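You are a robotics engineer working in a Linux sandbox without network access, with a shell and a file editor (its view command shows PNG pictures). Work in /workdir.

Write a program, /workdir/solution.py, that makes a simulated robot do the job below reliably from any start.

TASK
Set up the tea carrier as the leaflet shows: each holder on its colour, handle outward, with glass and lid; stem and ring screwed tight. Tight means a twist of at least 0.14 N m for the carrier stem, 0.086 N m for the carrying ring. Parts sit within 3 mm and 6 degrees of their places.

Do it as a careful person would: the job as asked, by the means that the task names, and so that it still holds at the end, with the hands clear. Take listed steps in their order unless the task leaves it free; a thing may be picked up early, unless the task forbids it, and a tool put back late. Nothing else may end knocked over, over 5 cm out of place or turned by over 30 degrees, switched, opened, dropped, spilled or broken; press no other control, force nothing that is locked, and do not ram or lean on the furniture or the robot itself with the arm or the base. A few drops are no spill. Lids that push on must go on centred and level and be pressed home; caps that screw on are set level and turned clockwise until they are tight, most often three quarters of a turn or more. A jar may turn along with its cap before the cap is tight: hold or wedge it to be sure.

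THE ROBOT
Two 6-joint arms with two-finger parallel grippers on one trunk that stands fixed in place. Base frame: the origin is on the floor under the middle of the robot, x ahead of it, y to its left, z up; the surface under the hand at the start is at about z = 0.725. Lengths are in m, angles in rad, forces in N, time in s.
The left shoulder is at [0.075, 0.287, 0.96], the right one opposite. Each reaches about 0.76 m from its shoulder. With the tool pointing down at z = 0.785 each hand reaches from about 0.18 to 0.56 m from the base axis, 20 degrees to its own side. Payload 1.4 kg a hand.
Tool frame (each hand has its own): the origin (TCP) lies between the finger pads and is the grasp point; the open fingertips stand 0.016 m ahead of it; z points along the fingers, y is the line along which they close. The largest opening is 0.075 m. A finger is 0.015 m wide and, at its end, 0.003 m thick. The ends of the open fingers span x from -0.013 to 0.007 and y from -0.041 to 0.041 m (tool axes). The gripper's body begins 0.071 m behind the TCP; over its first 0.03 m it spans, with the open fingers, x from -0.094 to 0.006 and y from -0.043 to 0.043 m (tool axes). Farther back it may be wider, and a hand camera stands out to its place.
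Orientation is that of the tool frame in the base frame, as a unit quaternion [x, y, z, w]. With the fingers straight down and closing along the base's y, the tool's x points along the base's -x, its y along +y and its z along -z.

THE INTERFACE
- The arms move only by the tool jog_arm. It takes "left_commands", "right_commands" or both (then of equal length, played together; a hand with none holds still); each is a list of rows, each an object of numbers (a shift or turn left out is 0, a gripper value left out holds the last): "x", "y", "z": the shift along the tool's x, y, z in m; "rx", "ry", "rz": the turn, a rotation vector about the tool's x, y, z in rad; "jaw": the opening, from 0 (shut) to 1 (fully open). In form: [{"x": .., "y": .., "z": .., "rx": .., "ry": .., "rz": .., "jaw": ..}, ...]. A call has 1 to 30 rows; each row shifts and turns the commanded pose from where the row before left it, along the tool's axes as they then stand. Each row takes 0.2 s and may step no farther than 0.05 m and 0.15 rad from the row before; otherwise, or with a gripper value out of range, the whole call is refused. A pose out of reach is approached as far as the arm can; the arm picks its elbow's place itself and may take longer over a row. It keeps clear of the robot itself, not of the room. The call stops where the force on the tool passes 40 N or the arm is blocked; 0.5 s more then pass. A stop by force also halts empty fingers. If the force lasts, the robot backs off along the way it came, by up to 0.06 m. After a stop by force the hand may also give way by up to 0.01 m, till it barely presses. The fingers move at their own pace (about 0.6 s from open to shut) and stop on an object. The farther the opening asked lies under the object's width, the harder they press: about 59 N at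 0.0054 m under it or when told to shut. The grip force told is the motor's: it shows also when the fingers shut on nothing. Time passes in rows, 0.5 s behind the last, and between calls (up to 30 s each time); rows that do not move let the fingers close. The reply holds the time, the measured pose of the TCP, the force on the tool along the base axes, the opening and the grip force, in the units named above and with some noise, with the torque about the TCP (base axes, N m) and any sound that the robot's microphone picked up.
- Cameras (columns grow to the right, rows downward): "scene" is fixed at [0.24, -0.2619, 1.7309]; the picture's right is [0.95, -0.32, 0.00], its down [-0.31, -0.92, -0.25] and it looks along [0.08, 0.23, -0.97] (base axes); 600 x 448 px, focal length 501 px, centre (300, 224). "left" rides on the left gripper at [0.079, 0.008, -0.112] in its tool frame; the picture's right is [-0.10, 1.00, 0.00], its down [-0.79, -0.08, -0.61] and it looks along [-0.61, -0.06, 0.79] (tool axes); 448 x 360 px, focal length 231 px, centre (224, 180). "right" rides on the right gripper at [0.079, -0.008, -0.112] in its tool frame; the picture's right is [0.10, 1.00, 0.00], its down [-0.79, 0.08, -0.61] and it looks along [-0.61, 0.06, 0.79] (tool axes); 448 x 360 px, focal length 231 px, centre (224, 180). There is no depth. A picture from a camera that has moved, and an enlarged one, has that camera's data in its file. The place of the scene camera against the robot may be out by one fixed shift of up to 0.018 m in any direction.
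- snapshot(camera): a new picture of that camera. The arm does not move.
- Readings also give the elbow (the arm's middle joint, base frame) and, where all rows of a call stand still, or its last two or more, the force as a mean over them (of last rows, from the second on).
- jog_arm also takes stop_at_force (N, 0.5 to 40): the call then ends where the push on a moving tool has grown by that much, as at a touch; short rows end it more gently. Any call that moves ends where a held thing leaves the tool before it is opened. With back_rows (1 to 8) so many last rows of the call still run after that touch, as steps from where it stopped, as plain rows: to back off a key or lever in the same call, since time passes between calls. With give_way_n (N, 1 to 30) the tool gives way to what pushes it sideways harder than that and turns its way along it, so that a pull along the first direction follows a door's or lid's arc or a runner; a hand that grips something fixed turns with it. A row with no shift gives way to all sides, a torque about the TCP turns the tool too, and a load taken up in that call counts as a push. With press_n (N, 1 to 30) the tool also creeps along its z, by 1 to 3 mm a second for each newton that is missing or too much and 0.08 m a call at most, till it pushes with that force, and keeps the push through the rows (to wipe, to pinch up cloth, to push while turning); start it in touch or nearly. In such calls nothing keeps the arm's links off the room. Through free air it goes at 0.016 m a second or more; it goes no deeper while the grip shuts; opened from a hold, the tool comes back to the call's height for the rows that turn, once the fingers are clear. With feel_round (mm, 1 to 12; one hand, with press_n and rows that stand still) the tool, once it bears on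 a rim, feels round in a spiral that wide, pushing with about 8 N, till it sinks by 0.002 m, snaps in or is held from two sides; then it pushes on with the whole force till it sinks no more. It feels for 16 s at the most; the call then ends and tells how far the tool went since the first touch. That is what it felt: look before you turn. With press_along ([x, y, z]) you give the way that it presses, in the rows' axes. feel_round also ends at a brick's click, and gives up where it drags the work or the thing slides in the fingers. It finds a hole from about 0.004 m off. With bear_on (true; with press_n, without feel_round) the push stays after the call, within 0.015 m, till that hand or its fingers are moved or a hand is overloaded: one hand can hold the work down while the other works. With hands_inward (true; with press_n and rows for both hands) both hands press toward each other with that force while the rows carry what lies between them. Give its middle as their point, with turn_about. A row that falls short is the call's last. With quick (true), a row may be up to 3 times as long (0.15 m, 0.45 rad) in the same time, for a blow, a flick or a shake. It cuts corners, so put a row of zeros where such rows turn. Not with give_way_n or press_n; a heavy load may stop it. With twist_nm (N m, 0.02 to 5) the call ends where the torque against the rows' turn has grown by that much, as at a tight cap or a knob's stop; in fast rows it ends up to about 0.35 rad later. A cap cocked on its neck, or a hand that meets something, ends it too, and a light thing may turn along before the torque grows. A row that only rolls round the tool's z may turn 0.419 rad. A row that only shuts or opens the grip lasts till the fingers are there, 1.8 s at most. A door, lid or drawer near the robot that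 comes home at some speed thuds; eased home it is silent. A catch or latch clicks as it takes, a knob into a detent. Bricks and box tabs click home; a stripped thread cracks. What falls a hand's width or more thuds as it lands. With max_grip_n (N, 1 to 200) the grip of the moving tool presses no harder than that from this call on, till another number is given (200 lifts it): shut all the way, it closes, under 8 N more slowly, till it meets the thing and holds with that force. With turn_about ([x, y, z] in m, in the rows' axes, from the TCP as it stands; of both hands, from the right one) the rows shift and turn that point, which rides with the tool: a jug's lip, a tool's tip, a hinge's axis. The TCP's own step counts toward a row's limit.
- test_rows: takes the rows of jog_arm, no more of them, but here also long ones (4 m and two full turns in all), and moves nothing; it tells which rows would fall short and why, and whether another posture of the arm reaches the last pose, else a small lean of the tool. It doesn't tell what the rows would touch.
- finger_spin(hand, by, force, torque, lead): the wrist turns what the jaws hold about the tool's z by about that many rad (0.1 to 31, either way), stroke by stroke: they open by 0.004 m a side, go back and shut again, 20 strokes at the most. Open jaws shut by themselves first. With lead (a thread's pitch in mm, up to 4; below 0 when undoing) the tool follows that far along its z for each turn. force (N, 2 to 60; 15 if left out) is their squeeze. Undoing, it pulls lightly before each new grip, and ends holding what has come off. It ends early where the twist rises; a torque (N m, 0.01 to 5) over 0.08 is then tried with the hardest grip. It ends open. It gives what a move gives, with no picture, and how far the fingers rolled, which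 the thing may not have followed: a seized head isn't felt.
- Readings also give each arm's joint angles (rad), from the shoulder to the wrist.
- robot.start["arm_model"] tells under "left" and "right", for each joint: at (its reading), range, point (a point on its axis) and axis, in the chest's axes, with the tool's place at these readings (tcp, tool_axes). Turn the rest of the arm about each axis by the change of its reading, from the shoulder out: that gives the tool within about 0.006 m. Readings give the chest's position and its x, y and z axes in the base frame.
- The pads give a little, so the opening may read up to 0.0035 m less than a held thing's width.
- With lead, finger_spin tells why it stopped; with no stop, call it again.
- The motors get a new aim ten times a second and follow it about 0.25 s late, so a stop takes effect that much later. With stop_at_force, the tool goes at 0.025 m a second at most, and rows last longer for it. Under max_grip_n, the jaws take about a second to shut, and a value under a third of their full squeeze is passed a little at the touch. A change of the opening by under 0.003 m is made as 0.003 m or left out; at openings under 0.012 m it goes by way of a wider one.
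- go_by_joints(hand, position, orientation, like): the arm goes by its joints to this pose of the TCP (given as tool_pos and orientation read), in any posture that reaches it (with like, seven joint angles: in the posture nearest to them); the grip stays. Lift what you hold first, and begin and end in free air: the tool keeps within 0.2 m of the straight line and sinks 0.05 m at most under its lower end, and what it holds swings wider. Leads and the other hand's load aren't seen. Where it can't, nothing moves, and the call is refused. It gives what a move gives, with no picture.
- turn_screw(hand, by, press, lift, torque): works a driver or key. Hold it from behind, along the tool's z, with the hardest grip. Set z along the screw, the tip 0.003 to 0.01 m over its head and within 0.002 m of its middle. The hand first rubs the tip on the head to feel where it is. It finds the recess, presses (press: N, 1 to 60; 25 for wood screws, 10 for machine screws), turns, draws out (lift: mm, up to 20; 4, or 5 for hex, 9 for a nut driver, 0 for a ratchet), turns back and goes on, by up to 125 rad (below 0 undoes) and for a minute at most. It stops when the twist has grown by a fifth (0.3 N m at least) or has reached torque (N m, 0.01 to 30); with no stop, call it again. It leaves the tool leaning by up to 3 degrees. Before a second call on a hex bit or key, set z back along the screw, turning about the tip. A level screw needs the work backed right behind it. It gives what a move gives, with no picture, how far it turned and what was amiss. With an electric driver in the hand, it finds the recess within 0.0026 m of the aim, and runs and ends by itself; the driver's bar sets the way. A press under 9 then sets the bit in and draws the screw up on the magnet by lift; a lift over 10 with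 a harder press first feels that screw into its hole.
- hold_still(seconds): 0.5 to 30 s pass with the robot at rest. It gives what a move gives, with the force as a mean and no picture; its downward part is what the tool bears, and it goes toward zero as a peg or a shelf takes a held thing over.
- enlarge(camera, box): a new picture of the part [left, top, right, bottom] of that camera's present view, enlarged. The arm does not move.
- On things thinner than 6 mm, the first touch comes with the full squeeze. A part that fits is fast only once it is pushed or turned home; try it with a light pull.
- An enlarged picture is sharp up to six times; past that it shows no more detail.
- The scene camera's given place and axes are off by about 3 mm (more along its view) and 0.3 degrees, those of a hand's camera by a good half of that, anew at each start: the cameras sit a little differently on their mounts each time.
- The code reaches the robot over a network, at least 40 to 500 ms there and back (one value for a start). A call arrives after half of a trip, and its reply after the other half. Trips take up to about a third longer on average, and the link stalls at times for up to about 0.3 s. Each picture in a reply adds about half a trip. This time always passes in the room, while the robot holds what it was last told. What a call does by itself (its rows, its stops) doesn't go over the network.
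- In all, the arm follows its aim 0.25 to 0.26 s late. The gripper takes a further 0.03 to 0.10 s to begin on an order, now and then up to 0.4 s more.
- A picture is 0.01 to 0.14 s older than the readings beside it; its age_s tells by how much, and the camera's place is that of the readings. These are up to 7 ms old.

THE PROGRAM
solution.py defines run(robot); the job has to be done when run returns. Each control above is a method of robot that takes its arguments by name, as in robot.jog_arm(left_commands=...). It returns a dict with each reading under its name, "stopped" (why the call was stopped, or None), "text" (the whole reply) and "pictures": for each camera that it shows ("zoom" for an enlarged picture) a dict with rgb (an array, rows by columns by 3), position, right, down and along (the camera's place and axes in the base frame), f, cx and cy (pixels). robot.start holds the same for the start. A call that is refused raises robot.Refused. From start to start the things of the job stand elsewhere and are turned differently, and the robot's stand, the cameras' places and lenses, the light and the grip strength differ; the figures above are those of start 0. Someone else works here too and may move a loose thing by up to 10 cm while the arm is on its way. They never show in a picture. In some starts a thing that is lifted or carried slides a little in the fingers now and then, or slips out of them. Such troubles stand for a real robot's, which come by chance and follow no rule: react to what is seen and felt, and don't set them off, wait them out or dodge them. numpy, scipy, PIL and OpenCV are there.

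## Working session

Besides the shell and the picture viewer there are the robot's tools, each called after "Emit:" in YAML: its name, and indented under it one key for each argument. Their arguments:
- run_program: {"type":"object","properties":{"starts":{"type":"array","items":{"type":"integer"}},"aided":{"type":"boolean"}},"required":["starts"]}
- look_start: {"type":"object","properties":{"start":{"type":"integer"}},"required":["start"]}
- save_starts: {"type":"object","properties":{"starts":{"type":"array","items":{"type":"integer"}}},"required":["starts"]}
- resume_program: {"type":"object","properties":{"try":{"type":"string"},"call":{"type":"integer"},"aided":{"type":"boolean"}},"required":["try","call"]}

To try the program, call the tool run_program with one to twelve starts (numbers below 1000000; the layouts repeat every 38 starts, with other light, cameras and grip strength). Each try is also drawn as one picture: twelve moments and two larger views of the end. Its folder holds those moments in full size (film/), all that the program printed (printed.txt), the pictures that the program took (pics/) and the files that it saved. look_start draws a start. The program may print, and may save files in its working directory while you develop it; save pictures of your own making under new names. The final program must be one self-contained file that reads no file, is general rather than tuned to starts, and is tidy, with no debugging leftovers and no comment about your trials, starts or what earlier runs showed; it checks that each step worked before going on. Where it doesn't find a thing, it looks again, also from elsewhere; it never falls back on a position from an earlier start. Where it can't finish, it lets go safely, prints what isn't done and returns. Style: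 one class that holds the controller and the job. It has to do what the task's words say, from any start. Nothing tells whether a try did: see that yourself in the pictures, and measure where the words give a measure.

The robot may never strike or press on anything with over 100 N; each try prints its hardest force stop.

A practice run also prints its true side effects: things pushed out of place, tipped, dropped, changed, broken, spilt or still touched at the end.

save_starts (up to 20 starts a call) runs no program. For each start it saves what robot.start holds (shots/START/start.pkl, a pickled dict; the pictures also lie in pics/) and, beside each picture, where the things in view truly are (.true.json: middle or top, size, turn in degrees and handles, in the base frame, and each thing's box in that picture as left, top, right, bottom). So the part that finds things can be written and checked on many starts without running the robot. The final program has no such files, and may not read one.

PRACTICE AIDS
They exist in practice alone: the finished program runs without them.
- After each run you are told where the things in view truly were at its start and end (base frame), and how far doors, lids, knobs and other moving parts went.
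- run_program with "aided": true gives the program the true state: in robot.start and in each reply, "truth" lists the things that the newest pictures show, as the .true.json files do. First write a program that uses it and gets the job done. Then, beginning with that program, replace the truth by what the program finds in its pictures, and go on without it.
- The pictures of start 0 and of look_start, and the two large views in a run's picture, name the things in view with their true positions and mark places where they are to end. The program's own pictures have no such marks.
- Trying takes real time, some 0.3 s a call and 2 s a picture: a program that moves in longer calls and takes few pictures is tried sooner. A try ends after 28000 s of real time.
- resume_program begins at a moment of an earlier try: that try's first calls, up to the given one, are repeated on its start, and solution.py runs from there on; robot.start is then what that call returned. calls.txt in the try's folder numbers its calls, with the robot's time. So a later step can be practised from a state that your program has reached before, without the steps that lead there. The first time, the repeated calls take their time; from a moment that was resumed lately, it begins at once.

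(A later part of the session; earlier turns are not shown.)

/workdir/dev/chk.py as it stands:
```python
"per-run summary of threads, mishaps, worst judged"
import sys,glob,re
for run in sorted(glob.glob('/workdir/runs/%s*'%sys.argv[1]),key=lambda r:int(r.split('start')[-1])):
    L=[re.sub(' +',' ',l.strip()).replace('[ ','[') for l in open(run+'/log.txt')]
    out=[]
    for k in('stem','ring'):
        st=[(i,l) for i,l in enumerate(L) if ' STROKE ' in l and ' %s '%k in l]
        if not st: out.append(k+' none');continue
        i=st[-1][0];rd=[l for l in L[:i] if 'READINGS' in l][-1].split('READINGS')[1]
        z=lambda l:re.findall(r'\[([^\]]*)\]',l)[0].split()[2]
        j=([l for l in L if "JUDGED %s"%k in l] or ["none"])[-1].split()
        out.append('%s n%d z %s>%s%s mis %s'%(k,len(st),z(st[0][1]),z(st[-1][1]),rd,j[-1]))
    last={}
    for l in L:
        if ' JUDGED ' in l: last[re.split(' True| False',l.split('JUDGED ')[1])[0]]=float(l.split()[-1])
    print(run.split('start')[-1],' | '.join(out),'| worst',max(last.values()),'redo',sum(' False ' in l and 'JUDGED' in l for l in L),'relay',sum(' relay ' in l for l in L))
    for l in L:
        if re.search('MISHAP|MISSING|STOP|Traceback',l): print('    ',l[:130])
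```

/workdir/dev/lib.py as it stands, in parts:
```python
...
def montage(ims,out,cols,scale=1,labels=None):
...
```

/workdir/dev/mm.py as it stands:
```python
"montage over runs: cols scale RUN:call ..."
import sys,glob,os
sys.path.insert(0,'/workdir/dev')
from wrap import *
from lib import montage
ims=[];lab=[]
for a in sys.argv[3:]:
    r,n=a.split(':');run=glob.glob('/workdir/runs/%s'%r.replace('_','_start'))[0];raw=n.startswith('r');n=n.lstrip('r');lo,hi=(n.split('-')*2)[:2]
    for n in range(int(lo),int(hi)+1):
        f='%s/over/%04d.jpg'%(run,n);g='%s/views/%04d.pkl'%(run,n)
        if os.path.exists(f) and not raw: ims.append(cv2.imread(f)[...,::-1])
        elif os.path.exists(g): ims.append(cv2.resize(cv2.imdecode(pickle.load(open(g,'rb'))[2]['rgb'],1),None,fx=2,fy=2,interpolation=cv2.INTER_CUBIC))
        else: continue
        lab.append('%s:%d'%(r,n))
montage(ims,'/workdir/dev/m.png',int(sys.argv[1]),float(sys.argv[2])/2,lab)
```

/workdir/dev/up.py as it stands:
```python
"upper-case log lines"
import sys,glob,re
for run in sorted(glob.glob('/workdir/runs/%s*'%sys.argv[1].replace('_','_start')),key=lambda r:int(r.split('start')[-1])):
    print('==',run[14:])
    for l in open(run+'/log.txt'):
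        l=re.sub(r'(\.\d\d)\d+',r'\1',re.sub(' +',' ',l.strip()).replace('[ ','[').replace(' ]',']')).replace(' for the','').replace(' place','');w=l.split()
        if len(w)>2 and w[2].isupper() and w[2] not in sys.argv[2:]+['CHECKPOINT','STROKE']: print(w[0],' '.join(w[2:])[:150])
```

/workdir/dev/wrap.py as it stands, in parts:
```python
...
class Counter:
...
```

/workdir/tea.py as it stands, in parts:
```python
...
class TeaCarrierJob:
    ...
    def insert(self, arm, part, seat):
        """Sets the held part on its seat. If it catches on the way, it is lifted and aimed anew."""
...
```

Emit:
run_program:
  starts: [28,29,30,31,32,33,34,35,36,37]

```text
start 28: the program ran to its end; ended at 1979 s after 1068 calls; force stops 0; side effects: none; picture: runs/035_start28/film.png
truly, at the start (base frame, m): tea carrier middle [0.44, -0.106, 0.734], turned -90.0 degrees; red glass holder middle [0.457, 0.078, 0.743], turned 35.0 degrees; small tea glass middle [0.341, -0.295, 0.764], turned -85.0 degrees; tea lid middle [0.636, 0.081, 0.738], turned -64.0 degrees; yellow glass holder middle [0.333, 0.173, 0.743], turned -2.0 degrees; small tea glass middle [0.416, -0.265, 0.764], turned -90.0 degrees; tea lid middle [0.593, -0.015, 0.738], turned 93.0 degrees; green glass holder middle [0.36, 0.081, 0.743], turned -5.0 degrees; small tea glass middle [0.536, -0.273, 0.764], turned 98.0 degrees; tea lid middle [0.609, -0.096, 0.738], turned -86.0 degrees; blue glass holder middle [0.545, 0.08, 0.743], turned 53.0 degrees; small tea glass middle [0.34, -0.405, 0.764], turned 107.0 degrees; tea lid middle [0.636, -0.198, 0.738], turned -104.0 degrees; white glass holder middle [0.454, 0.17, 0.743], turned 59.0 degrees; small tea glass middle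 [0.433, -0.387, 0.764], turned -92.0 degrees; tea lid middle [0.621, -0.291, 0.738], turned -65.0 degrees
truly, at the end (base frame, m): tea carrier middle [0.44, -0.106, 0.734], turned -90.0 degrees; red glass holder middle [0.366, -0.106, 0.747], turned -180.0 degrees; small tea glass middle [0.374, -0.106, 0.772], turned -49.0 degrees; tea lid middle [0.494, -0.146, 0.819], turned -90.0 degrees; yellow glass holder middle [0.417, -0.176, 0.747], turned -106.0 degrees; small tea glass middle [0.419, -0.168, 0.772], turned -95.0 degrees; tea lid middle [0.374, -0.105, 0.819], turned 77.0 degrees; green glass holder middle [0.5, -0.149, 0.747], turned -36.0 degrees; small tea glass middle [0.421, -0.043, 0.772], turned 137.0 degrees; tea lid middle [0.42, -0.169, 0.819], turned -123.0 degrees; blue glass holder middle [0.501, -0.063, 0.747], turned 36.0 degrees; small tea glass middle [0.494, -0.067, 0.772], turned 164.0 degrees; tea lid middle [0.495, -0.067, 0.819], turned -88.0 degrees; white glass holder middle [0.417, -0.035, 0.747], turned 108.0 degrees; small tea glass middle [0.493, -0.145, 0.772], turned -67.0 degrees; tea lid middle [0.421, -0.042, 0.819], turned -27.0 degrees
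The stem is tight at 0.48 N m
The ring is tight at 0.31 N m
Not done: nothing
real 3092 cpu 274 calls 1068

start 29: the program ran to its end; ended at 1932 s after 1027 calls; force stops 0; side effects: none; picture: runs/035_start29/film.png
truly, at the start (base frame, m): tea carrier middle [0.326, -0.094, 0.734], turned -84.0 degrees; red glass holder middle [0.357, 0.078, 0.743], turned 35.0 degrees; small tea glass middle [0.246, -0.295, 0.764], turned -56.0 degrees; tea lid middle [0.551, 0.069, 0.738], turned -66.0 degrees; yellow glass holder middle [0.266, 0.169, 0.743], turned 41.0 degrees; small tea glass middle [0.358, -0.309, 0.764], turned 21.0 degrees; tea lid middle [0.541, -0.02, 0.738], turned 102.0 degrees; green glass holder middle [0.266, 0.079, 0.743], turned 47.0 degrees; small tea glass middle [0.433, -0.267, 0.764], turned -93.0 degrees; tea lid middle [0.53, -0.095, 0.738], turned -90.0 degrees; blue glass holder middle [0.445, 0.08, 0.743], turned 53.0 degrees; small tea glass middle [0.25, -0.39, 0.764], turned 174.0 degrees; tea lid middle [0.544, -0.176, 0.738], turned -126.0 degrees; white glass holder middle [0.354, 0.17, 0.743], turned 59.0 degrees; small tea glass middle [0.333, -0.398, 0.764], turned -115.0 degrees; tea lid middle [0.581, -0.355, 0.738], turned -62.0 degrees
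truly, at the end (base frame, m): tea carrier middle [0.326, -0.094, 0.734], turned -84.0 degrees; red glass holder middle [0.252, -0.102, 0.747], turned -174.0 degrees; small tea glass middle [0.375, -0.05, 0.772], turned -9.0 degrees; tea lid middle [0.376, -0.05, 0.819], turned -93.0 degrees; yellow glass holder middle [0.31, -0.167, 0.747], turned -102.0 degrees; small tea glass middle [0.382, -0.127, 0.772], turned 55.0 degrees; tea lid middle [0.3, -0.032, 0.819], turned 116.0 degrees; green glass holder middle [0.389, -0.131, 0.747], turned -30.0 degrees; small tea glass middle [0.26, -0.101, 0.772], turned -55.0 degrees; tea lid middle [0.383, -0.127, 0.819], turned -88.0 degrees; blue glass holder middle [0.381, -0.044, 0.747], turned 42.0 degrees; small tea glass middle [0.299, -0.033, 0.772], turned -143.0 degrees; tea lid middle [0.261, -0.1, 0.819], turned -91.0 degrees; white glass holder middle [0.295, -0.026, 0.747], turned 113.0 degrees; small tea glass middle [0.312, -0.158, 0.772], turned -65.0 degrees; tea lid middle [0.313, -0.158, 0.819], turned -16.0 degrees
The stem is tight at 0.29 N m
The ring is tight at 0.36 N m
Not done: nothing
real 3011 cpu 275 calls 1027

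start 30: the program ran to its end; ended at 2144 s after 1112 calls; force stops 0; side effects: none; picture: runs/035_start30/film.png
truly, at the start (base frame, m): tea carrier middle [0.403, -0.042, 0.734], turned -86.0 degrees; red glass holder middle [0.407, 0.128, 0.743], turned 35.0 degrees; small tea glass middle [0.267, -0.204, 0.764], turned -2.0 degrees; tea lid middle [0.616, 0.116, 0.738], turned -88.0 degrees; yellow glass holder middle [0.316, 0.219, 0.743], turned 41.0 degrees; small tea glass middle [0.396, -0.237, 0.764], turned -95.0 degrees; tea lid middle [0.596, 0.044, 0.738], turned -92.0 degrees; green glass holder middle [0.297, 0.127, 0.743], turned 47.0 degrees; small tea glass middle [0.487, -0.232, 0.764], turned -180.0 degrees; tea lid middle [0.568, -0.043, 0.738], turned -61.0 degrees; blue glass holder middle [0.495, 0.128, 0.743], turned 57.0 degrees; small tea glass middle [0.315, -0.273, 0.764], turned -90.0 degrees; tea lid middle [0.603, -0.129, 0.738], turned -93.0 degrees; white glass holder middle [0.404, 0.22, 0.743], turned 59.0 degrees; small tea glass middle [0.35, -0.344, 0.764], turned -160.0 degrees; tea lid middle [0.615, -0.217, 0.738], turned -76.0 degrees
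truly, at the end (base frame, m): tea carrier middle [0.402, -0.042, 0.734], turned -87.0 degrees; small tea glass middle [0.379, 0.019, 0.772], turned 11.0 degrees; tea lid middle [0.337, -0.045, 0.819], turned -122.0 degrees; small tea glass middle [0.386, -0.106, 0.772], turned -78.0 degrees; tea lid middle [0.458, -0.078, 0.819], turned -112.0 degrees; green glass holder middle [0.466, -0.082, 0.747], turned -33.0 degrees; tea lid middle [0.454, -0.001, 0.819], turned -70.0 degrees; blue glass holder middle [0.46, 0.005, 0.747], turned 40.0 degrees; small tea glass middle [0.459, -0.078, 0.772], turned -43.0 degrees; tea lid middle [0.378, 0.02, 0.819], turned -67.0 degrees; white glass holder middle [0.376, 0.027, 0.747], turned 112.0 degrees; small tea glass middle [0.453, -0.001, 0.772], turned -112.0 degrees; tea lid middle [0.385, -0.106, 0.819], turned -59.0 degrees; carrier sugar bowl middle [0.403, -0.043, 0.873], turned -91.0 degrees; copper bowl cover middle [0.403, -0.042, 0.893], turned 45.0 degrees; carrier stem middle [0.402, -0.042, 0.823], turned 29.0 degrees
The stem is tight at 0.48 N m
Mishap: the bowl is not where it was
The ring is tight at 0.32 N m
Not done: nothing
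real 3201 cpu 283 calls 1112

start 31: the program ran to its end; ended at 1992 s after 944 calls; force stops 0; side effects: none; picture: runs/035_start31/film.png
truly, at the start (base frame, m): tea carrier middle [0.342, 0.013, 0.734], turned 180.0 degrees; red glass holder middle [0.357, 0.178, 0.743], turned 35.0 degrees; small tea glass middle [0.236, -0.16, 0.764], turned 156.0 degrees; tea lid middle [0.556, 0.176, 0.738], turned -94.0 degrees; yellow glass holder middle [0.25, 0.269, 0.743], turned 37.0 degrees; small tea glass middle [0.34, -0.166, 0.764], turned -75.0 degrees; tea lid middle [0.576, 0.084, 0.738], turned 18.0 degrees; green glass holder middle [0.257, 0.175, 0.743], turned 53.0 degrees; small tea glass middle [0.46, -0.15, 0.764], turned -93.0 degrees; tea lid middle [0.556, -0.008, 0.738], turned -85.0 degrees; blue glass holder middle [0.445, 0.18, 0.743], turned 53.0 degrees; small tea glass middle [0.24, -0.292, 0.764], turned -56.0 degrees; tea lid middle [0.55, -0.091, 0.738], turned -80.0 degrees; white glass holder middle [0.351, 0.27, 0.743], turned 63.0 degrees; small tea glass middle [0.343, -0.257, 0.764], turned -81.0 degrees; tea lid middle [0.539, -0.198, 0.738], turned -118.0 degrees
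truly, at the end (base frame, m): tea carrier middle [0.342, 0.013, 0.734], turned 179.0 degrees; red glass holder middle [0.342, 0.087, 0.747], turned 90.0 degrees; small tea glass middle [0.404, 0.033, 0.772], turned 144.0 degrees; tea lid middle [0.302, -0.04, 0.819], turned -140.0 degrees; yellow glass holder middle [0.271, 0.037, 0.747], turned 162.0 degrees; small tea glass middle [0.342, 0.078, 0.772], turned -54.0 degrees; tea lid middle [0.38, -0.041, 0.819], turned -6.0 degrees; green glass holder middle [0.297, -0.047, 0.747], turned -127.0 degrees; small tea glass middle [0.279, 0.035, 0.772], turned -48.0 degrees; tea lid middle [0.404, 0.032, 0.819], turned -95.0 degrees; blue glass holder middle [0.385, -0.048, 0.747], turned -54.0 degrees; small tea glass middle [0.379, -0.041, 0.772], turned -19.0 degrees; tea lid middle [0.28, 0.035, 0.819], turned -39.0 degrees; white glass holder middle [0.412, 0.035, 0.747], turned 18.0 degrees; small tea glass middle [0.302, -0.04, 0.772], turned -59.0 degrees; tea lid middle [0.342, 0.078, 0.819], turned -47.0 degrees
Mishap: the lid for the white place is not where it was
The stem is tight at 0.38 N m
The ring is tight at 0.28 N m
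Not done: nothing
real 3050 cpu 255 calls 944

start 32: the program ran to its end; ended at 1816 s after 937 calls; force stops 0; side effects: none; picture: runs/035_start32/film.png
truly, at the start (base frame, m): tea carrier middle [0.372, 0.006, 0.734], turned -88.0 degrees; red glass holder middle [0.357, 0.169, 0.743], turned 26.0 degrees; small tea glass middle [0.437, -0.158, 0.764], turned 97.0 degrees; tea lid middle [0.546, 0.166, 0.738], turned -91.0 degrees; yellow glass holder middle [0.266, 0.269, 0.743], turned 41.0 degrees; small tea glass middle [0.328, -0.175, 0.764], turned 89.0 degrees; tea lid middle [0.565, 0.084, 0.738], turned 104.0 degrees; green glass holder middle [0.249, 0.177, 0.743], turned 49.0 degrees; small tea glass middle [0.628, -0.261, 0.764], turned 20.0 degrees; tea lid middle [0.535, -0.006, 0.738], turned -94.0 degrees; blue glass holder middle [0.446, 0.171, 0.743], turned 50.0 degrees; small tea glass middle [0.297, -0.257, 0.764], turned 79.0 degrees; tea lid middle [0.543, -0.086, 0.738], turned -92.0 degrees; white glass holder middle [0.354, 0.27, 0.743], turned 59.0 degrees; small tea glass middle [0.248, -0.157, 0.764], turned 155.0 degrees; tea lid middle [0.574, -0.176, 0.738], turned -79.0 degrees
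truly, at the end (base frame, m): tea carrier middle [0.372, 0.006, 0.734], turned -88.0 degrees; red glass holder middle [0.298, 0.003, 0.747], turned -179.0 degrees; small tea glass middle [0.353, -0.057, 0.772], turned 120.0 degrees; tea lid middle [0.352, -0.058, 0.819], turned -130.0 degrees; yellow glass holder middle [0.351, -0.066, 0.747], turned -106.0 degrees; small tea glass middle [0.426, -0.031, 0.772], turned 82.0 degrees; tea lid middle [0.424, 0.046, 0.819], turned 91.0 degrees; green glass holder middle [0.433, -0.036, 0.747], turned -34.0 degrees; small tea glass middle [0.306, 0.004, 0.772], turned 91.0 degrees; tea lid middle [0.35, 0.069, 0.819], turned -95.0 degrees; blue glass holder middle [0.431, 0.052, 0.747], turned 38.0 degrees; small tea glass middle [0.35, 0.068, 0.772], turned 118.0 degrees; tea lid middle [0.426, -0.032, 0.819], turned -77.0 degrees; white glass holder middle [0.347, 0.076, 0.747], turned 110.0 degrees; small tea glass middle [0.424, 0.046, 0.772], turned 144.0 degrees; tea lid middle [0.306, 0.004, 0.819], turned -38.0 degrees
Mishap: the holder for the blue place is not where it was
The stem is tight at 0.39 N m
The ring is tight at 0.34 N m
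Not done: nothing
real 2883 cpu 280 calls 937

start 33: the program ran to its end; ended at 1901 s after 1022 calls; force stops 0; side effects: none; picture: runs/035_start33/film.png
truly, at the start (base frame, m): tea carrier middle [0.332, -0.093, 0.734], turned -91.0 degrees; red glass holder middle [0.359, 0.062, 0.743], turned 8.0 degrees; small tea glass middle [0.238, -0.28, 0.764], turned -91.0 degrees; tea lid middle [0.548, 0.136, 0.738], turned -152.0 degrees; yellow glass holder middle [0.258, 0.165, 0.743], turned 170.0 degrees; small tea glass middle [0.55, -0.345, 0.764], turned -21.0 degrees; tea lid middle [0.567, 0.007, 0.738], turned -72.0 degrees; green glass holder middle [0.256, 0.072, 0.743], turned 26.0 degrees; small tea glass middle [0.421, -0.272, 0.764], turned 11.0 degrees; tea lid middle [0.531, -0.08, 0.738], turned -69.0 degrees; blue glass holder middle [0.461, 0.074, 0.743], turned 73.0 degrees; small tea glass middle [0.219, -0.352, 0.764], turned -166.0 degrees; tea lid middle [0.533, -0.165, 0.738], turned -91.0 degrees; white glass holder middle [0.359, 0.209, 0.743], turned -124.0 degrees; small tea glass middle [0.299, -0.373, 0.764], turned -106.0 degrees; tea lid middle [0.515, -0.245, 0.738], turned 67.0 degrees
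truly, at the end (base frame, m): tea carrier middle [0.332, -0.093, 0.734], turned -91.0 degrees; red glass holder middle [0.258, -0.092, 0.747], turned 179.0 degrees; small tea glass middle [0.312, -0.03, 0.772], turned -45.0 degrees; tea lid middle [0.386, -0.057, 0.819], turned -176.0 degrees; yellow glass holder middle [0.308, -0.163, 0.747], turned -109.0 degrees; small tea glass middle [0.267, -0.092, 0.772], turned 20.0 degrees; tea lid middle [0.313, -0.031, 0.819], turned -97.0 degrees; green glass holder middle [0.391, -0.138, 0.747], turned -37.0 degrees; tea lid middle [0.386, -0.133, 0.819], turned -76.0 degrees; blue glass holder middle [0.394, -0.051, 0.747], turned 36.0 degrees; small tea glass middle [0.384, -0.133, 0.772], turned 179.0 degrees; tea lid middle [0.31, -0.156, 0.819], turned -78.0 degrees; white glass holder middle [0.311, -0.023, 0.747], turned 106.0 degrees; small tea glass middle [0.386, -0.056, 0.772], turned -28.0 degrees; tea lid middle [0.266, -0.092, 0.819], turned 97.0 degrees; carrier sugar bowl middle [0.332, -0.094, 0.873], turned -111.0 degrees
The stem is tight at 0.44 N m
The ring is tight at 0.23 N m
Not done: nothing
real 3026 cpu 272 calls 1022

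start 34: the program ran to its end; ended at 1879 s after 1020 calls; force stops 0; side effects: none; picture: runs/035_start34/film.png
truly, at the start (base frame, m): tea carrier middle [0.345, -0.1, 0.734], turned -92.0 degrees; red glass holder middle [0.357, 0.078, 0.743], turned 35.0 degrees; small tea glass middle [0.236, -0.297, 0.764], turned -145.0 degrees; tea lid middle [0.531, 0.067, 0.738], turned -93.0 degrees; yellow glass holder middle [0.266, 0.169, 0.743], turned 41.0 degrees; small tea glass middle [0.485, -0.377, 0.764], turned -48.0 degrees; tea lid middle [0.515, -0.023, 0.738], turned -88.0 degrees; green glass holder middle [0.266, 0.079, 0.743], turned 47.0 degrees; small tea glass middle [0.431, -0.261, 0.764], turned 22.0 degrees; tea lid middle [0.528, -0.104, 0.738], turned -92.0 degrees; blue glass holder middle [0.445, 0.08, 0.743], turned 53.0 degrees; small tea glass middle [0.262, -0.398, 0.764], turned 52.0 degrees; tea lid middle [0.509, -0.178, 0.738], turned -96.0 degrees; white glass holder middle [0.383, 0.199, 0.743], turned 10.0 degrees; small tea glass middle [0.315, -0.274, 0.764], turned 90.0 degrees; tea lid middle [0.519, -0.276, 0.738], turned -96.0 degrees
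truly, at the end (base frame, m): tea carrier middle [0.345, -0.1, 0.734], turned -92.0 degrees; red glass holder middle [0.271, -0.098, 0.747], turned 178.0 degrees; small tea glass middle [0.327, -0.036, 0.772], turned 178.0 degrees; tea lid middle [0.328, -0.036, 0.819], turned -117.0 degrees; yellow glass holder middle [0.319, -0.169, 0.747], turned -111.0 degrees; small tea glass middle [0.321, -0.162, 0.772], turned -25.0 degrees; tea lid middle [0.4, -0.064, 0.819], turned -104.0 degrees; green glass holder middle [0.403, -0.146, 0.747], turned -38.0 degrees; small tea glass middle [0.279, -0.099, 0.772], turned 69.0 degrees; tea lid middle [0.397, -0.142, 0.819], turned -91.0 degrees; blue glass holder middle [0.406, -0.059, 0.747], turned 33.0 degrees; small tea glass middle [0.399, -0.064, 0.772], turned 128.0 degrees; tea lid middle [0.279, -0.098, 0.819], turned -69.0 degrees; white glass holder middle [0.324, -0.029, 0.747], turned 106.0 degrees; small tea glass middle [0.396, -0.141, 0.772], turned 101.0 degrees; tea lid middle [0.322, -0.162, 0.819], turned -66.0 degrees
The stem is tight at 0.44 N m
The ring is tight at 0.24 N m
Not done: nothing
real 2986 cpu 269 calls 1020

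start 35: the program ran to its end; ended at 1924 s after 987 calls; force stops 0; side effects: none; picture: runs/035_start35/film.png
truly, at the start (base frame, m): tea carrier middle [0.373, -0.047, 0.734], turned -83.0 degrees; red glass holder middle [0.407, 0.128, 0.743], turned 35.0 degrees; small tea glass middle [0.307, -0.207, 0.764], turned -88.0 degrees; tea lid middle [0.603, 0.145, 0.738], turned -91.0 degrees; yellow glass holder middle [0.242, 0.262, 0.743], turned 175.0 degrees; small tea glass middle [0.409, -0.217, 0.764], turned -77.0 degrees; tea lid middle [0.583, 0.042, 0.738], turned -73.0 degrees; green glass holder middle [0.313, 0.128, 0.743], turned 40.0 degrees; small tea glass middle [0.484, -0.217, 0.764], turned -90.0 degrees; tea lid middle [0.545, -0.065, 0.738], turned -85.0 degrees; blue glass holder middle [0.495, 0.13, 0.743], turned 53.0 degrees; small tea glass middle [0.286, -0.296, 0.764], turned 78.0 degrees; tea lid middle [0.705, -0.301, 0.738], turned -14.0 degrees; white glass holder middle [0.404, 0.22, 0.743], turned 59.0 degrees; small tea glass middle [0.384, -0.343, 0.764], turned 87.0 degrees; tea lid middle [0.602, -0.215, 0.738], turned 57.0 degrees
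truly, at the end (base frame, m): tea carrier middle [0.373, -0.047, 0.734], turned -83.0 degrees; red glass holder middle [0.3, -0.056, 0.747], turned -173.0 degrees; small tea glass middle [0.421, -0.001, 0.772], turned -63.0 degrees; tea lid middle [0.361, -0.113, 0.819], turned -130.0 degrees; yellow glass holder middle [0.359, -0.12, 0.747], turned -101.0 degrees; small tea glass middle [0.36, -0.112, 0.772], turned -75.0 degrees; tea lid middle [0.421, -0.001, 0.819], turned -88.0 degrees; green glass holder middle [0.439, -0.083, 0.747], turned -29.0 degrees; tea lid middle [0.432, -0.078, 0.819], turned -93.0 degrees; blue glass holder middle [0.427, 0.004, 0.747], turned 44.0 degrees; small tea glass middle [0.432, -0.079, 0.772], turned 109.0 degrees; tea lid middle [0.345, 0.014, 0.819], turned 13.0 degrees; white glass holder middle [0.342, 0.02, 0.747], turned 115.0 degrees; small tea glass middle [0.346, 0.013, 0.772], turned 129.0 degrees; tea lid middle [0.309, -0.055, 0.819], turned 90.0 degrees; carrier sugar bowl middle [0.374, -0.047, 0.873], turned -128.0 degrees
The stem is tight at 0.54 N m
The ring is tight at 0.40 N m
Not done: nothing
real 2997 cpu 275 calls 987

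start 36: the program ran to its end; ended at 2140 s after 1155 calls; force stops 0; side effects: none; picture: runs/035_start36/film.png
truly, at the start (base frame, m): tea carrier middle [0.45, -0.045, 0.734], turned -90.0 degrees; red glass holder middle [0.457, 0.128, 0.743], turned 35.0 degrees; small tea glass middle [0.359, -0.199, 0.764], turned 111.0 degrees; tea lid middle [0.652, 0.125, 0.738], turned -91.0 degrees; yellow glass holder middle [0.353, 0.222, 0.743], turned -56.0 degrees; small tea glass middle [0.444, -0.214, 0.764], turned -109.0 degrees; tea lid middle [0.624, 0.042, 0.738], turned -89.0 degrees; green glass holder middle [0.366, 0.12, 0.743], turned -95.0 degrees; small tea glass middle [0.539, -0.228, 0.764], turned -60.0 degrees; tea lid middle [0.626, -0.037, 0.738], turned -96.0 degrees; blue glass holder middle [0.545, 0.13, 0.743], turned 53.0 degrees; small tea glass middle [0.345, -0.307, 0.764], turned -94.0 degrees; tea lid middle [0.617, -0.12, 0.738], turned -66.0 degrees; white glass holder middle [0.454, 0.22, 0.743], turned 59.0 degrees; small tea glass middle [0.462, -0.339, 0.764], turned 59.0 degrees; tea lid middle [0.657, -0.216, 0.738], turned -179.0 degrees
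truly, at the end (base frame, m): tea carrier middle [0.45, -0.046, 0.734], turned -90.0 degrees; red glass holder middle [0.377, -0.045, 0.747], turned 179.0 degrees; small tea glass middle [0.505, -0.084, 0.772], turned 114.0 degrees; tea lid middle [0.432, 0.016, 0.819], turned -112.0 degrees; yellow glass holder middle [0.428, -0.116, 0.747], turned -109.0 degrees; tea lid middle [0.505, -0.085, 0.819], turned -113.0 degrees; green glass holder middle [0.511, -0.089, 0.747], turned -36.0 degrees; tea lid middle [0.505, -0.007, 0.819], turned -109.0 degrees; blue glass holder middle [0.511, -0.002, 0.747], turned 39.0 degrees; small tea glass middle [0.504, -0.007, 0.772], turned -31.0 degrees; tea lid middle [0.43, -0.108, 0.819], turned -80.0 degrees; white glass holder middle [0.428, 0.025, 0.747], turned 108.0 degrees; small tea glass middle [0.431, 0.017, 0.772], turned 86.0 degrees; tea lid middle [0.384, -0.045, 0.819], turned -148.0 degrees; carrier sugar bowl middle [0.45, -0.046, 0.873], turned -126.0 degrees; copper bowl cover middle [0.451, -0.046, 0.893], turned -15.0 degrees
Mishap: the holder for the white place is not where it was
The stem is tight at 0.40 N m
The ring is tight at 0.26 N m
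Not done: nothing
real 3220 cpu 316 calls 1155

start 37: the program ran to its end; ended at 2277 s after 995 calls; force stops 0; side effects: none; picture: runs/035_start37/film.png
truly, at the start (base frame, m): tea carrier middle [0.362, -0.048, 0.734], turned -89.0 degrees; red glass holder middle [0.357, 0.128, 0.743], turned 35.0 degrees; small tea glass middle [0.234, -0.234, 0.764], turned -10.0 degrees; tea lid middle [0.558, 0.143, 0.738], turned -89.0 degrees; yellow glass holder middle [0.263, 0.221, 0.743], turned 43.0 degrees; small tea glass middle [0.314, -0.22, 0.764], turned 156.0 degrees; tea lid middle [0.519, 0.05, 0.738], turned -81.0 degrees; green glass holder middle [0.257, 0.115, 0.743], turned 44.0 degrees; small tea glass middle [0.48, -0.21, 0.764], turned 94.0 degrees; tea lid middle [0.553, -0.032, 0.738], turned -108.0 degrees; blue glass holder middle [0.464, 0.137, 0.743], turned 56.0 degrees; small tea glass middle [0.26, -0.315, 0.764], turned 63.0 degrees; tea lid middle [0.558, -0.139, 0.738], turned 109.0 degrees; white glass holder middle [0.348, 0.218, 0.743], turned -87.0 degrees; small tea glass middle [0.359, -0.34, 0.764], turned 64.0 degrees; tea lid middle [0.636, -0.34, 0.738], turned -127.0 degrees
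truly, at the end (base frame, m): tea carrier middle [0.362, -0.048, 0.734], turned -89.0 degrees; red glass holder middle [0.287, -0.049, 0.747], turned -179.0 degrees; tea lid middle [0.342, -0.112, 0.819], turned -126.0 degrees; yellow glass holder middle [0.34, -0.119, 0.747], turned -107.0 degrees; small tea glass middle [0.415, -0.085, 0.772], turned 156.0 degrees; tea lid middle [0.416, -0.085, 0.819], turned -96.0 degrees; green glass holder middle [0.422, -0.09, 0.747], turned -35.0 degrees; small tea glass middle [0.296, -0.049, 0.772], turned 116.0 degrees; tea lid middle [0.415, -0.008, 0.819], turned -123.0 degrees; blue glass holder middle [0.421, -0.003, 0.747], turned 37.0 degrees; tea lid middle [0.34, 0.014, 0.819], turned 128.0 degrees; white glass holder middle [0.337, 0.023, 0.747], turned 109.0 degrees; small tea glass middle [0.34, 0.015, 0.772], turned 134.0 degrees; tea lid middle [0.296, -0.048, 0.819], turned -87.0 degrees; carrier sugar bowl middle [0.362, -0.048, 0.873], turned -49.0 degrees; copper bowl cover middle [0.362, -0.047, 0.893], turned 163.0 degrees
The stem is tight at 0.35 N m
The ring is tight at 0.34 N m
Not done: nothing
real 3508 cpu 518 calls 995
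```

```bash
cd /workdir; python dev/chk.py 035; python dev/up.py 035_37 JUDGED FALLEN ROUTE | cut -c1-110 | head -60; python - <<'E'
import sys,glob,cv2
sys.path.insert(0,'/workdir/dev')
from lib import montage
runs=sorted(glob.glob('/workdir/runs/035_*'))
ims=[cv2.imread(r+'/film.png')[600:,:640,::-1] for r in runs]
ims=[cv2.imread(sorted(glob.glob(r+'/film/*'))[-1])[...,::-1] for r in runs]
print(ims[0].shape)
montage(ims,'/workdir/dev/m.png',4,0.62,[r[-7:] for r in runs])
E
```

```text
28 stem n9 z 11.3>7.3 [0.49, 0.49, 0.53, 0.49] mis 0.13 | ring n22 z 183.5>178.4 [0.36, 0.32, 0.34, 0.3] mis 0.06 | worst 0.6 redo 1 relay 1
29 stem n9 z 10.4>7.2 [0.32, 0.3, 0.32, 0.32] mis 0.17 | ring n25 z 183.7>178.4 [0.4, 0.4, 0.35, 0.37] mis 0.08 | worst 0.56 redo 1 relay 1
30 stem n9 z 11.7>8.1 [0.49, 0.52, 0.54, 0.49] mis 0.03 | ring n24 z 183.8>178.7 [0.34, 0.33, 0.34, 0.34] mis 0.1 | worst 0.5 redo 2 relay 1
     714 t1418 MISHAP the bowl is not where it was
31 stem n9 z 11.5>8.1 [0.46, 0.4, 0.44, 0.3] mis 0.06 | ring n13 z 184.2>178.5 [0.33, 0.31, 0.29, 0.26] mis 0.07 | worst 0.56 redo 1 relay 0
     438 t1006 MISHAP the lid for the white place is not where it was
32 stem n9 z 11.2>7.8 [0.4, 0.41, 0.42, 0.43] mis 0.06 | ring n14 z 183.8>178. [0.39, 0.37, 0.34, 0.33] mis 0.1 | worst 0.52 redo 0 relay 0
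     99 t221 MISHAP the holder for the blue place is not where it was
33 stem n9 z 11.>7.7 [0.46, 0.46, 0.47, 0.47] mis 0.08 | ring n24 z 183.4>177.9 [0.27, 0.26, 0.23, 0.22] mis 0.09 | worst 0.47 redo 0 relay 1
34 stem n9 z 11.1>7.8 [0.47, 0.47, 0.44, 0.45] mis 0.09 | ring n25 z 183.7>178.4 [0.26, 0.26, 0.24, 0.26] mis 0.05 | worst 0.49 redo 0 relay 1
35 stem n9 z 11.4>7.9 [0.59, 0.56, 0.54, 0.58] mis 0.07 | ring n13 z 183.3>178.2 [0.45, 0.4, 0.39, 0.39] mis 0.09 | worst 0.44 redo 2 relay 1
36 stem n9 z 11.6>8.2 [0.41, 0.44, 0.43, 0.43] mis 0.1 | ring n23 z 183.3>178.1 [0.31, 0.29, 0.25, 0.29] mis 0.29 | worst 0.58 redo 2 relay 1
     90 t176 MISHAP the holder for the white place is not where it was
37 stem n9 z 11.2>8. [0.36, 0.41, 0.37, 0.37] mis 0.08 | ring n13 z 184.>178.1 [0.39, 0.36, 0.35, 0.31] mis 0.07 | worst 0.58 redo 0 relay 0
== 035_start37
96 SOUGHT ring False 0.0 [400. 0. 725.] [0. 0. 0.]
105 SOUGHT ring False 0.0 [400. 0. 725.] [0. 0. 0.]
114 SOUGHT ring False 0.0 [400. 0. 725.] [0. 0. 0.]
124 SOUGHT ring False 0.0 [400. 0. 725.] [0. 0. 0.]
133 SOUGHT ring False 0.0 [400. 0. 725.] [0. 0. 0.]
143 SOUGHT ring False 0.0 [400. 0. 725.] [0. 0. 0.]
152 SOUGHT ring False 0.0 [400. 0. 725.] [0. 0. 0.]
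161 SOUGHT ring False 0.0 [400. 0. 725.] [0. 0. 0.]
169 SOUGHT ring False 0.0 [400. 0. 725.] [0. 0. 0.]
178 SOUGHT ring True 0.66 [535.5 -314.9 727.3] [-0. -0. -121.]
178 PLAN holder green right 2.42 seat 0.0
202 PLAN holder blue left 2.56 seat 4.99
224 PLAN holder white left 2.84 seat 0.0
248 PLAN holder red left 3.11 seat 4.99
274 PLAN holder yellow left 3.23 seat 15.00
308 PLAN glass yellow right 0.00 seat 0.0
333 PLAN glass green right 0.00 seat 0.0
357 PLAN glass white right 0.00 seat 0.0
382 PLAN glass red right 0.02 seat 0.0
406 PLAN glass blue right 0.09 seat 4.99
439 PLAN lid white right 1.25 seat 15.00
462 PLAN lid yellow left 1.42 seat 20.00
485 PLAN lid green left 1.60 seat 25.00
510 PLAN lid blue right 1.81 seat 25.00
536 PLAN lid red right 1.97 seat 29.99
564 PLAN stem right 0.04 seat 0.0
583 SEATED [1.1 -0.2 -1.1] [-0.1 -0.2 -0.2]
707 READINGS [0.22, 0.22, 0.23, 0.21]
711 READINGS [0.36, 0.41, 0.37, 0.37]
723 PLAN bowl left 0.33 seat 20.00
755 PLAN cover left 3.63 seat 20.00
787 PLAN ring right 0.52 seat 10.00
805 SEATED [0.1 -0.2 1.7] [0. -0.2 -0.2]
979 READINGS [0.25, 0.22, 0.24, 0.16]
983 READINGS [0.39, 0.36, 0.35, 0.31]
(400, 640, 3)
```

View /workdir/dev/m.png

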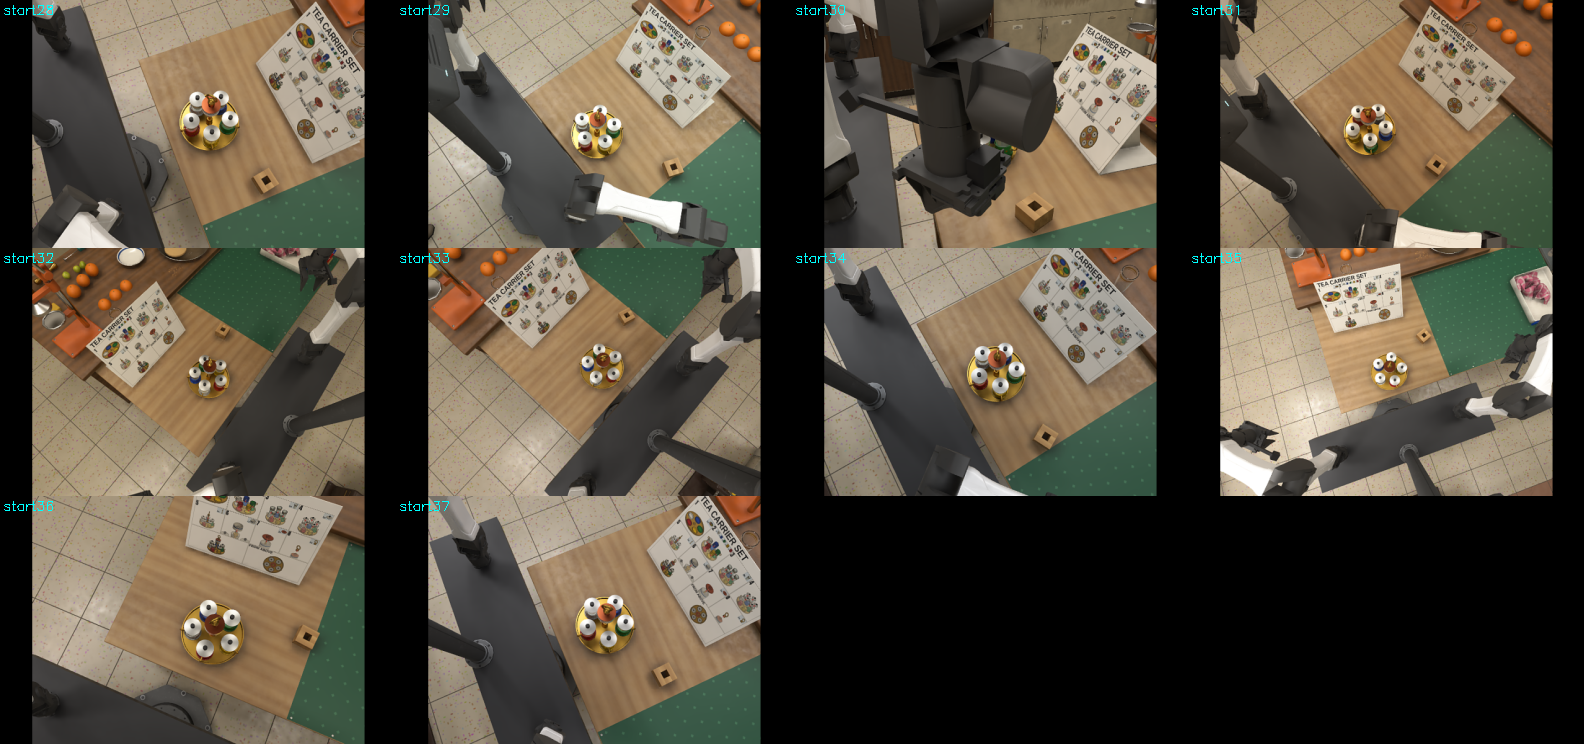

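```bash
cd /workdir && python - <<'E'
import ast,re,collections
s=open('clean.py').read();t=ast.parse(s)
L=s.split('\n');print(len(L),'lines; over 120:',sum(len(l)>120 for l in L),'over 130:',sum(len(l)>130 for l in L),'max',max(map(len,L)))
words=collections.Counter(re.findall(r'[A-Za-z_]\w*',s))
names=set()
for n in ast.walk(t):
    if isinstance(n,(ast.FunctionDef,ast.ClassDef)): names.add(n.name)
    if isinstance(n,ast.Name) and isinstance(n.ctx,ast.Store): names.add(n.id)
    if isinstance(n,ast.Attribute) and isinstance(n.ctx,ast.Store): names.add(n.attr)
    if isinstance(n,ast.alias): names.add(n.asname or n.name)
    if isinstance(n,ast.keyword) and n.arg: names.add(n.arg)
print('once:',[n for n in names if words[n]==1])
for f in ast.walk(t):
    if isinstance(f,ast.FunctionDef):
        st={n.id for n in ast.walk(f) if isinstance(n,ast.Name) and isinstance(n.ctx,ast.Store)}|{a.arg for a in f.args.args}
        ld={n.id for n in ast.walk(f) if isinstance(n,ast.Name) and isinstance(n.ctx,ast.Load)}
        if st-ld-{'_','self'}: print('unused in',f.name,st-ld-{'_'})
print('no doc:',[f.name for f in ast.walk(t) if isinstance(f,(ast.FunctionDef,ast.ClassDef)) and not ast.get_docstring(f)])
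print([i for i in range(len(L)-2) if not any(L[i:i+3])])
E
python dev/mm.py 4 0.9 035_37:r171-178
```

```text
1771 lines; over 120: 51 over 130: 15 max 151
once: ['borderType', '__init__', 'interpolation']
no doc: ['unit', 'wrap', 'heading', 'bearing', 'shift', 'change_between', 'moved', 'joint_twists', 'gravity_torques', 'wire', 'camera_pose', 'project', 'sample', 'doubled', 'level_grid', 'circle_kernel', 'paint_at', 'cylinder', 'box', 'surface_points', 'TeaCarrierJob', 'run', 'best', 'refined', '__init__', 'add_unknowns', 'add_frame', 'add_arm', 'add_thing', 'known', 'loosen', 'error_terms', 'make_view', 'trace', 'tool_at', 'limits', 'move', 'rise', 'park', 'on_tray', 'toppled', 'reachable', 'watch_tray', 'get_bearings', 'work', 'withdraw', 'run', 'judged']
[1765]
```

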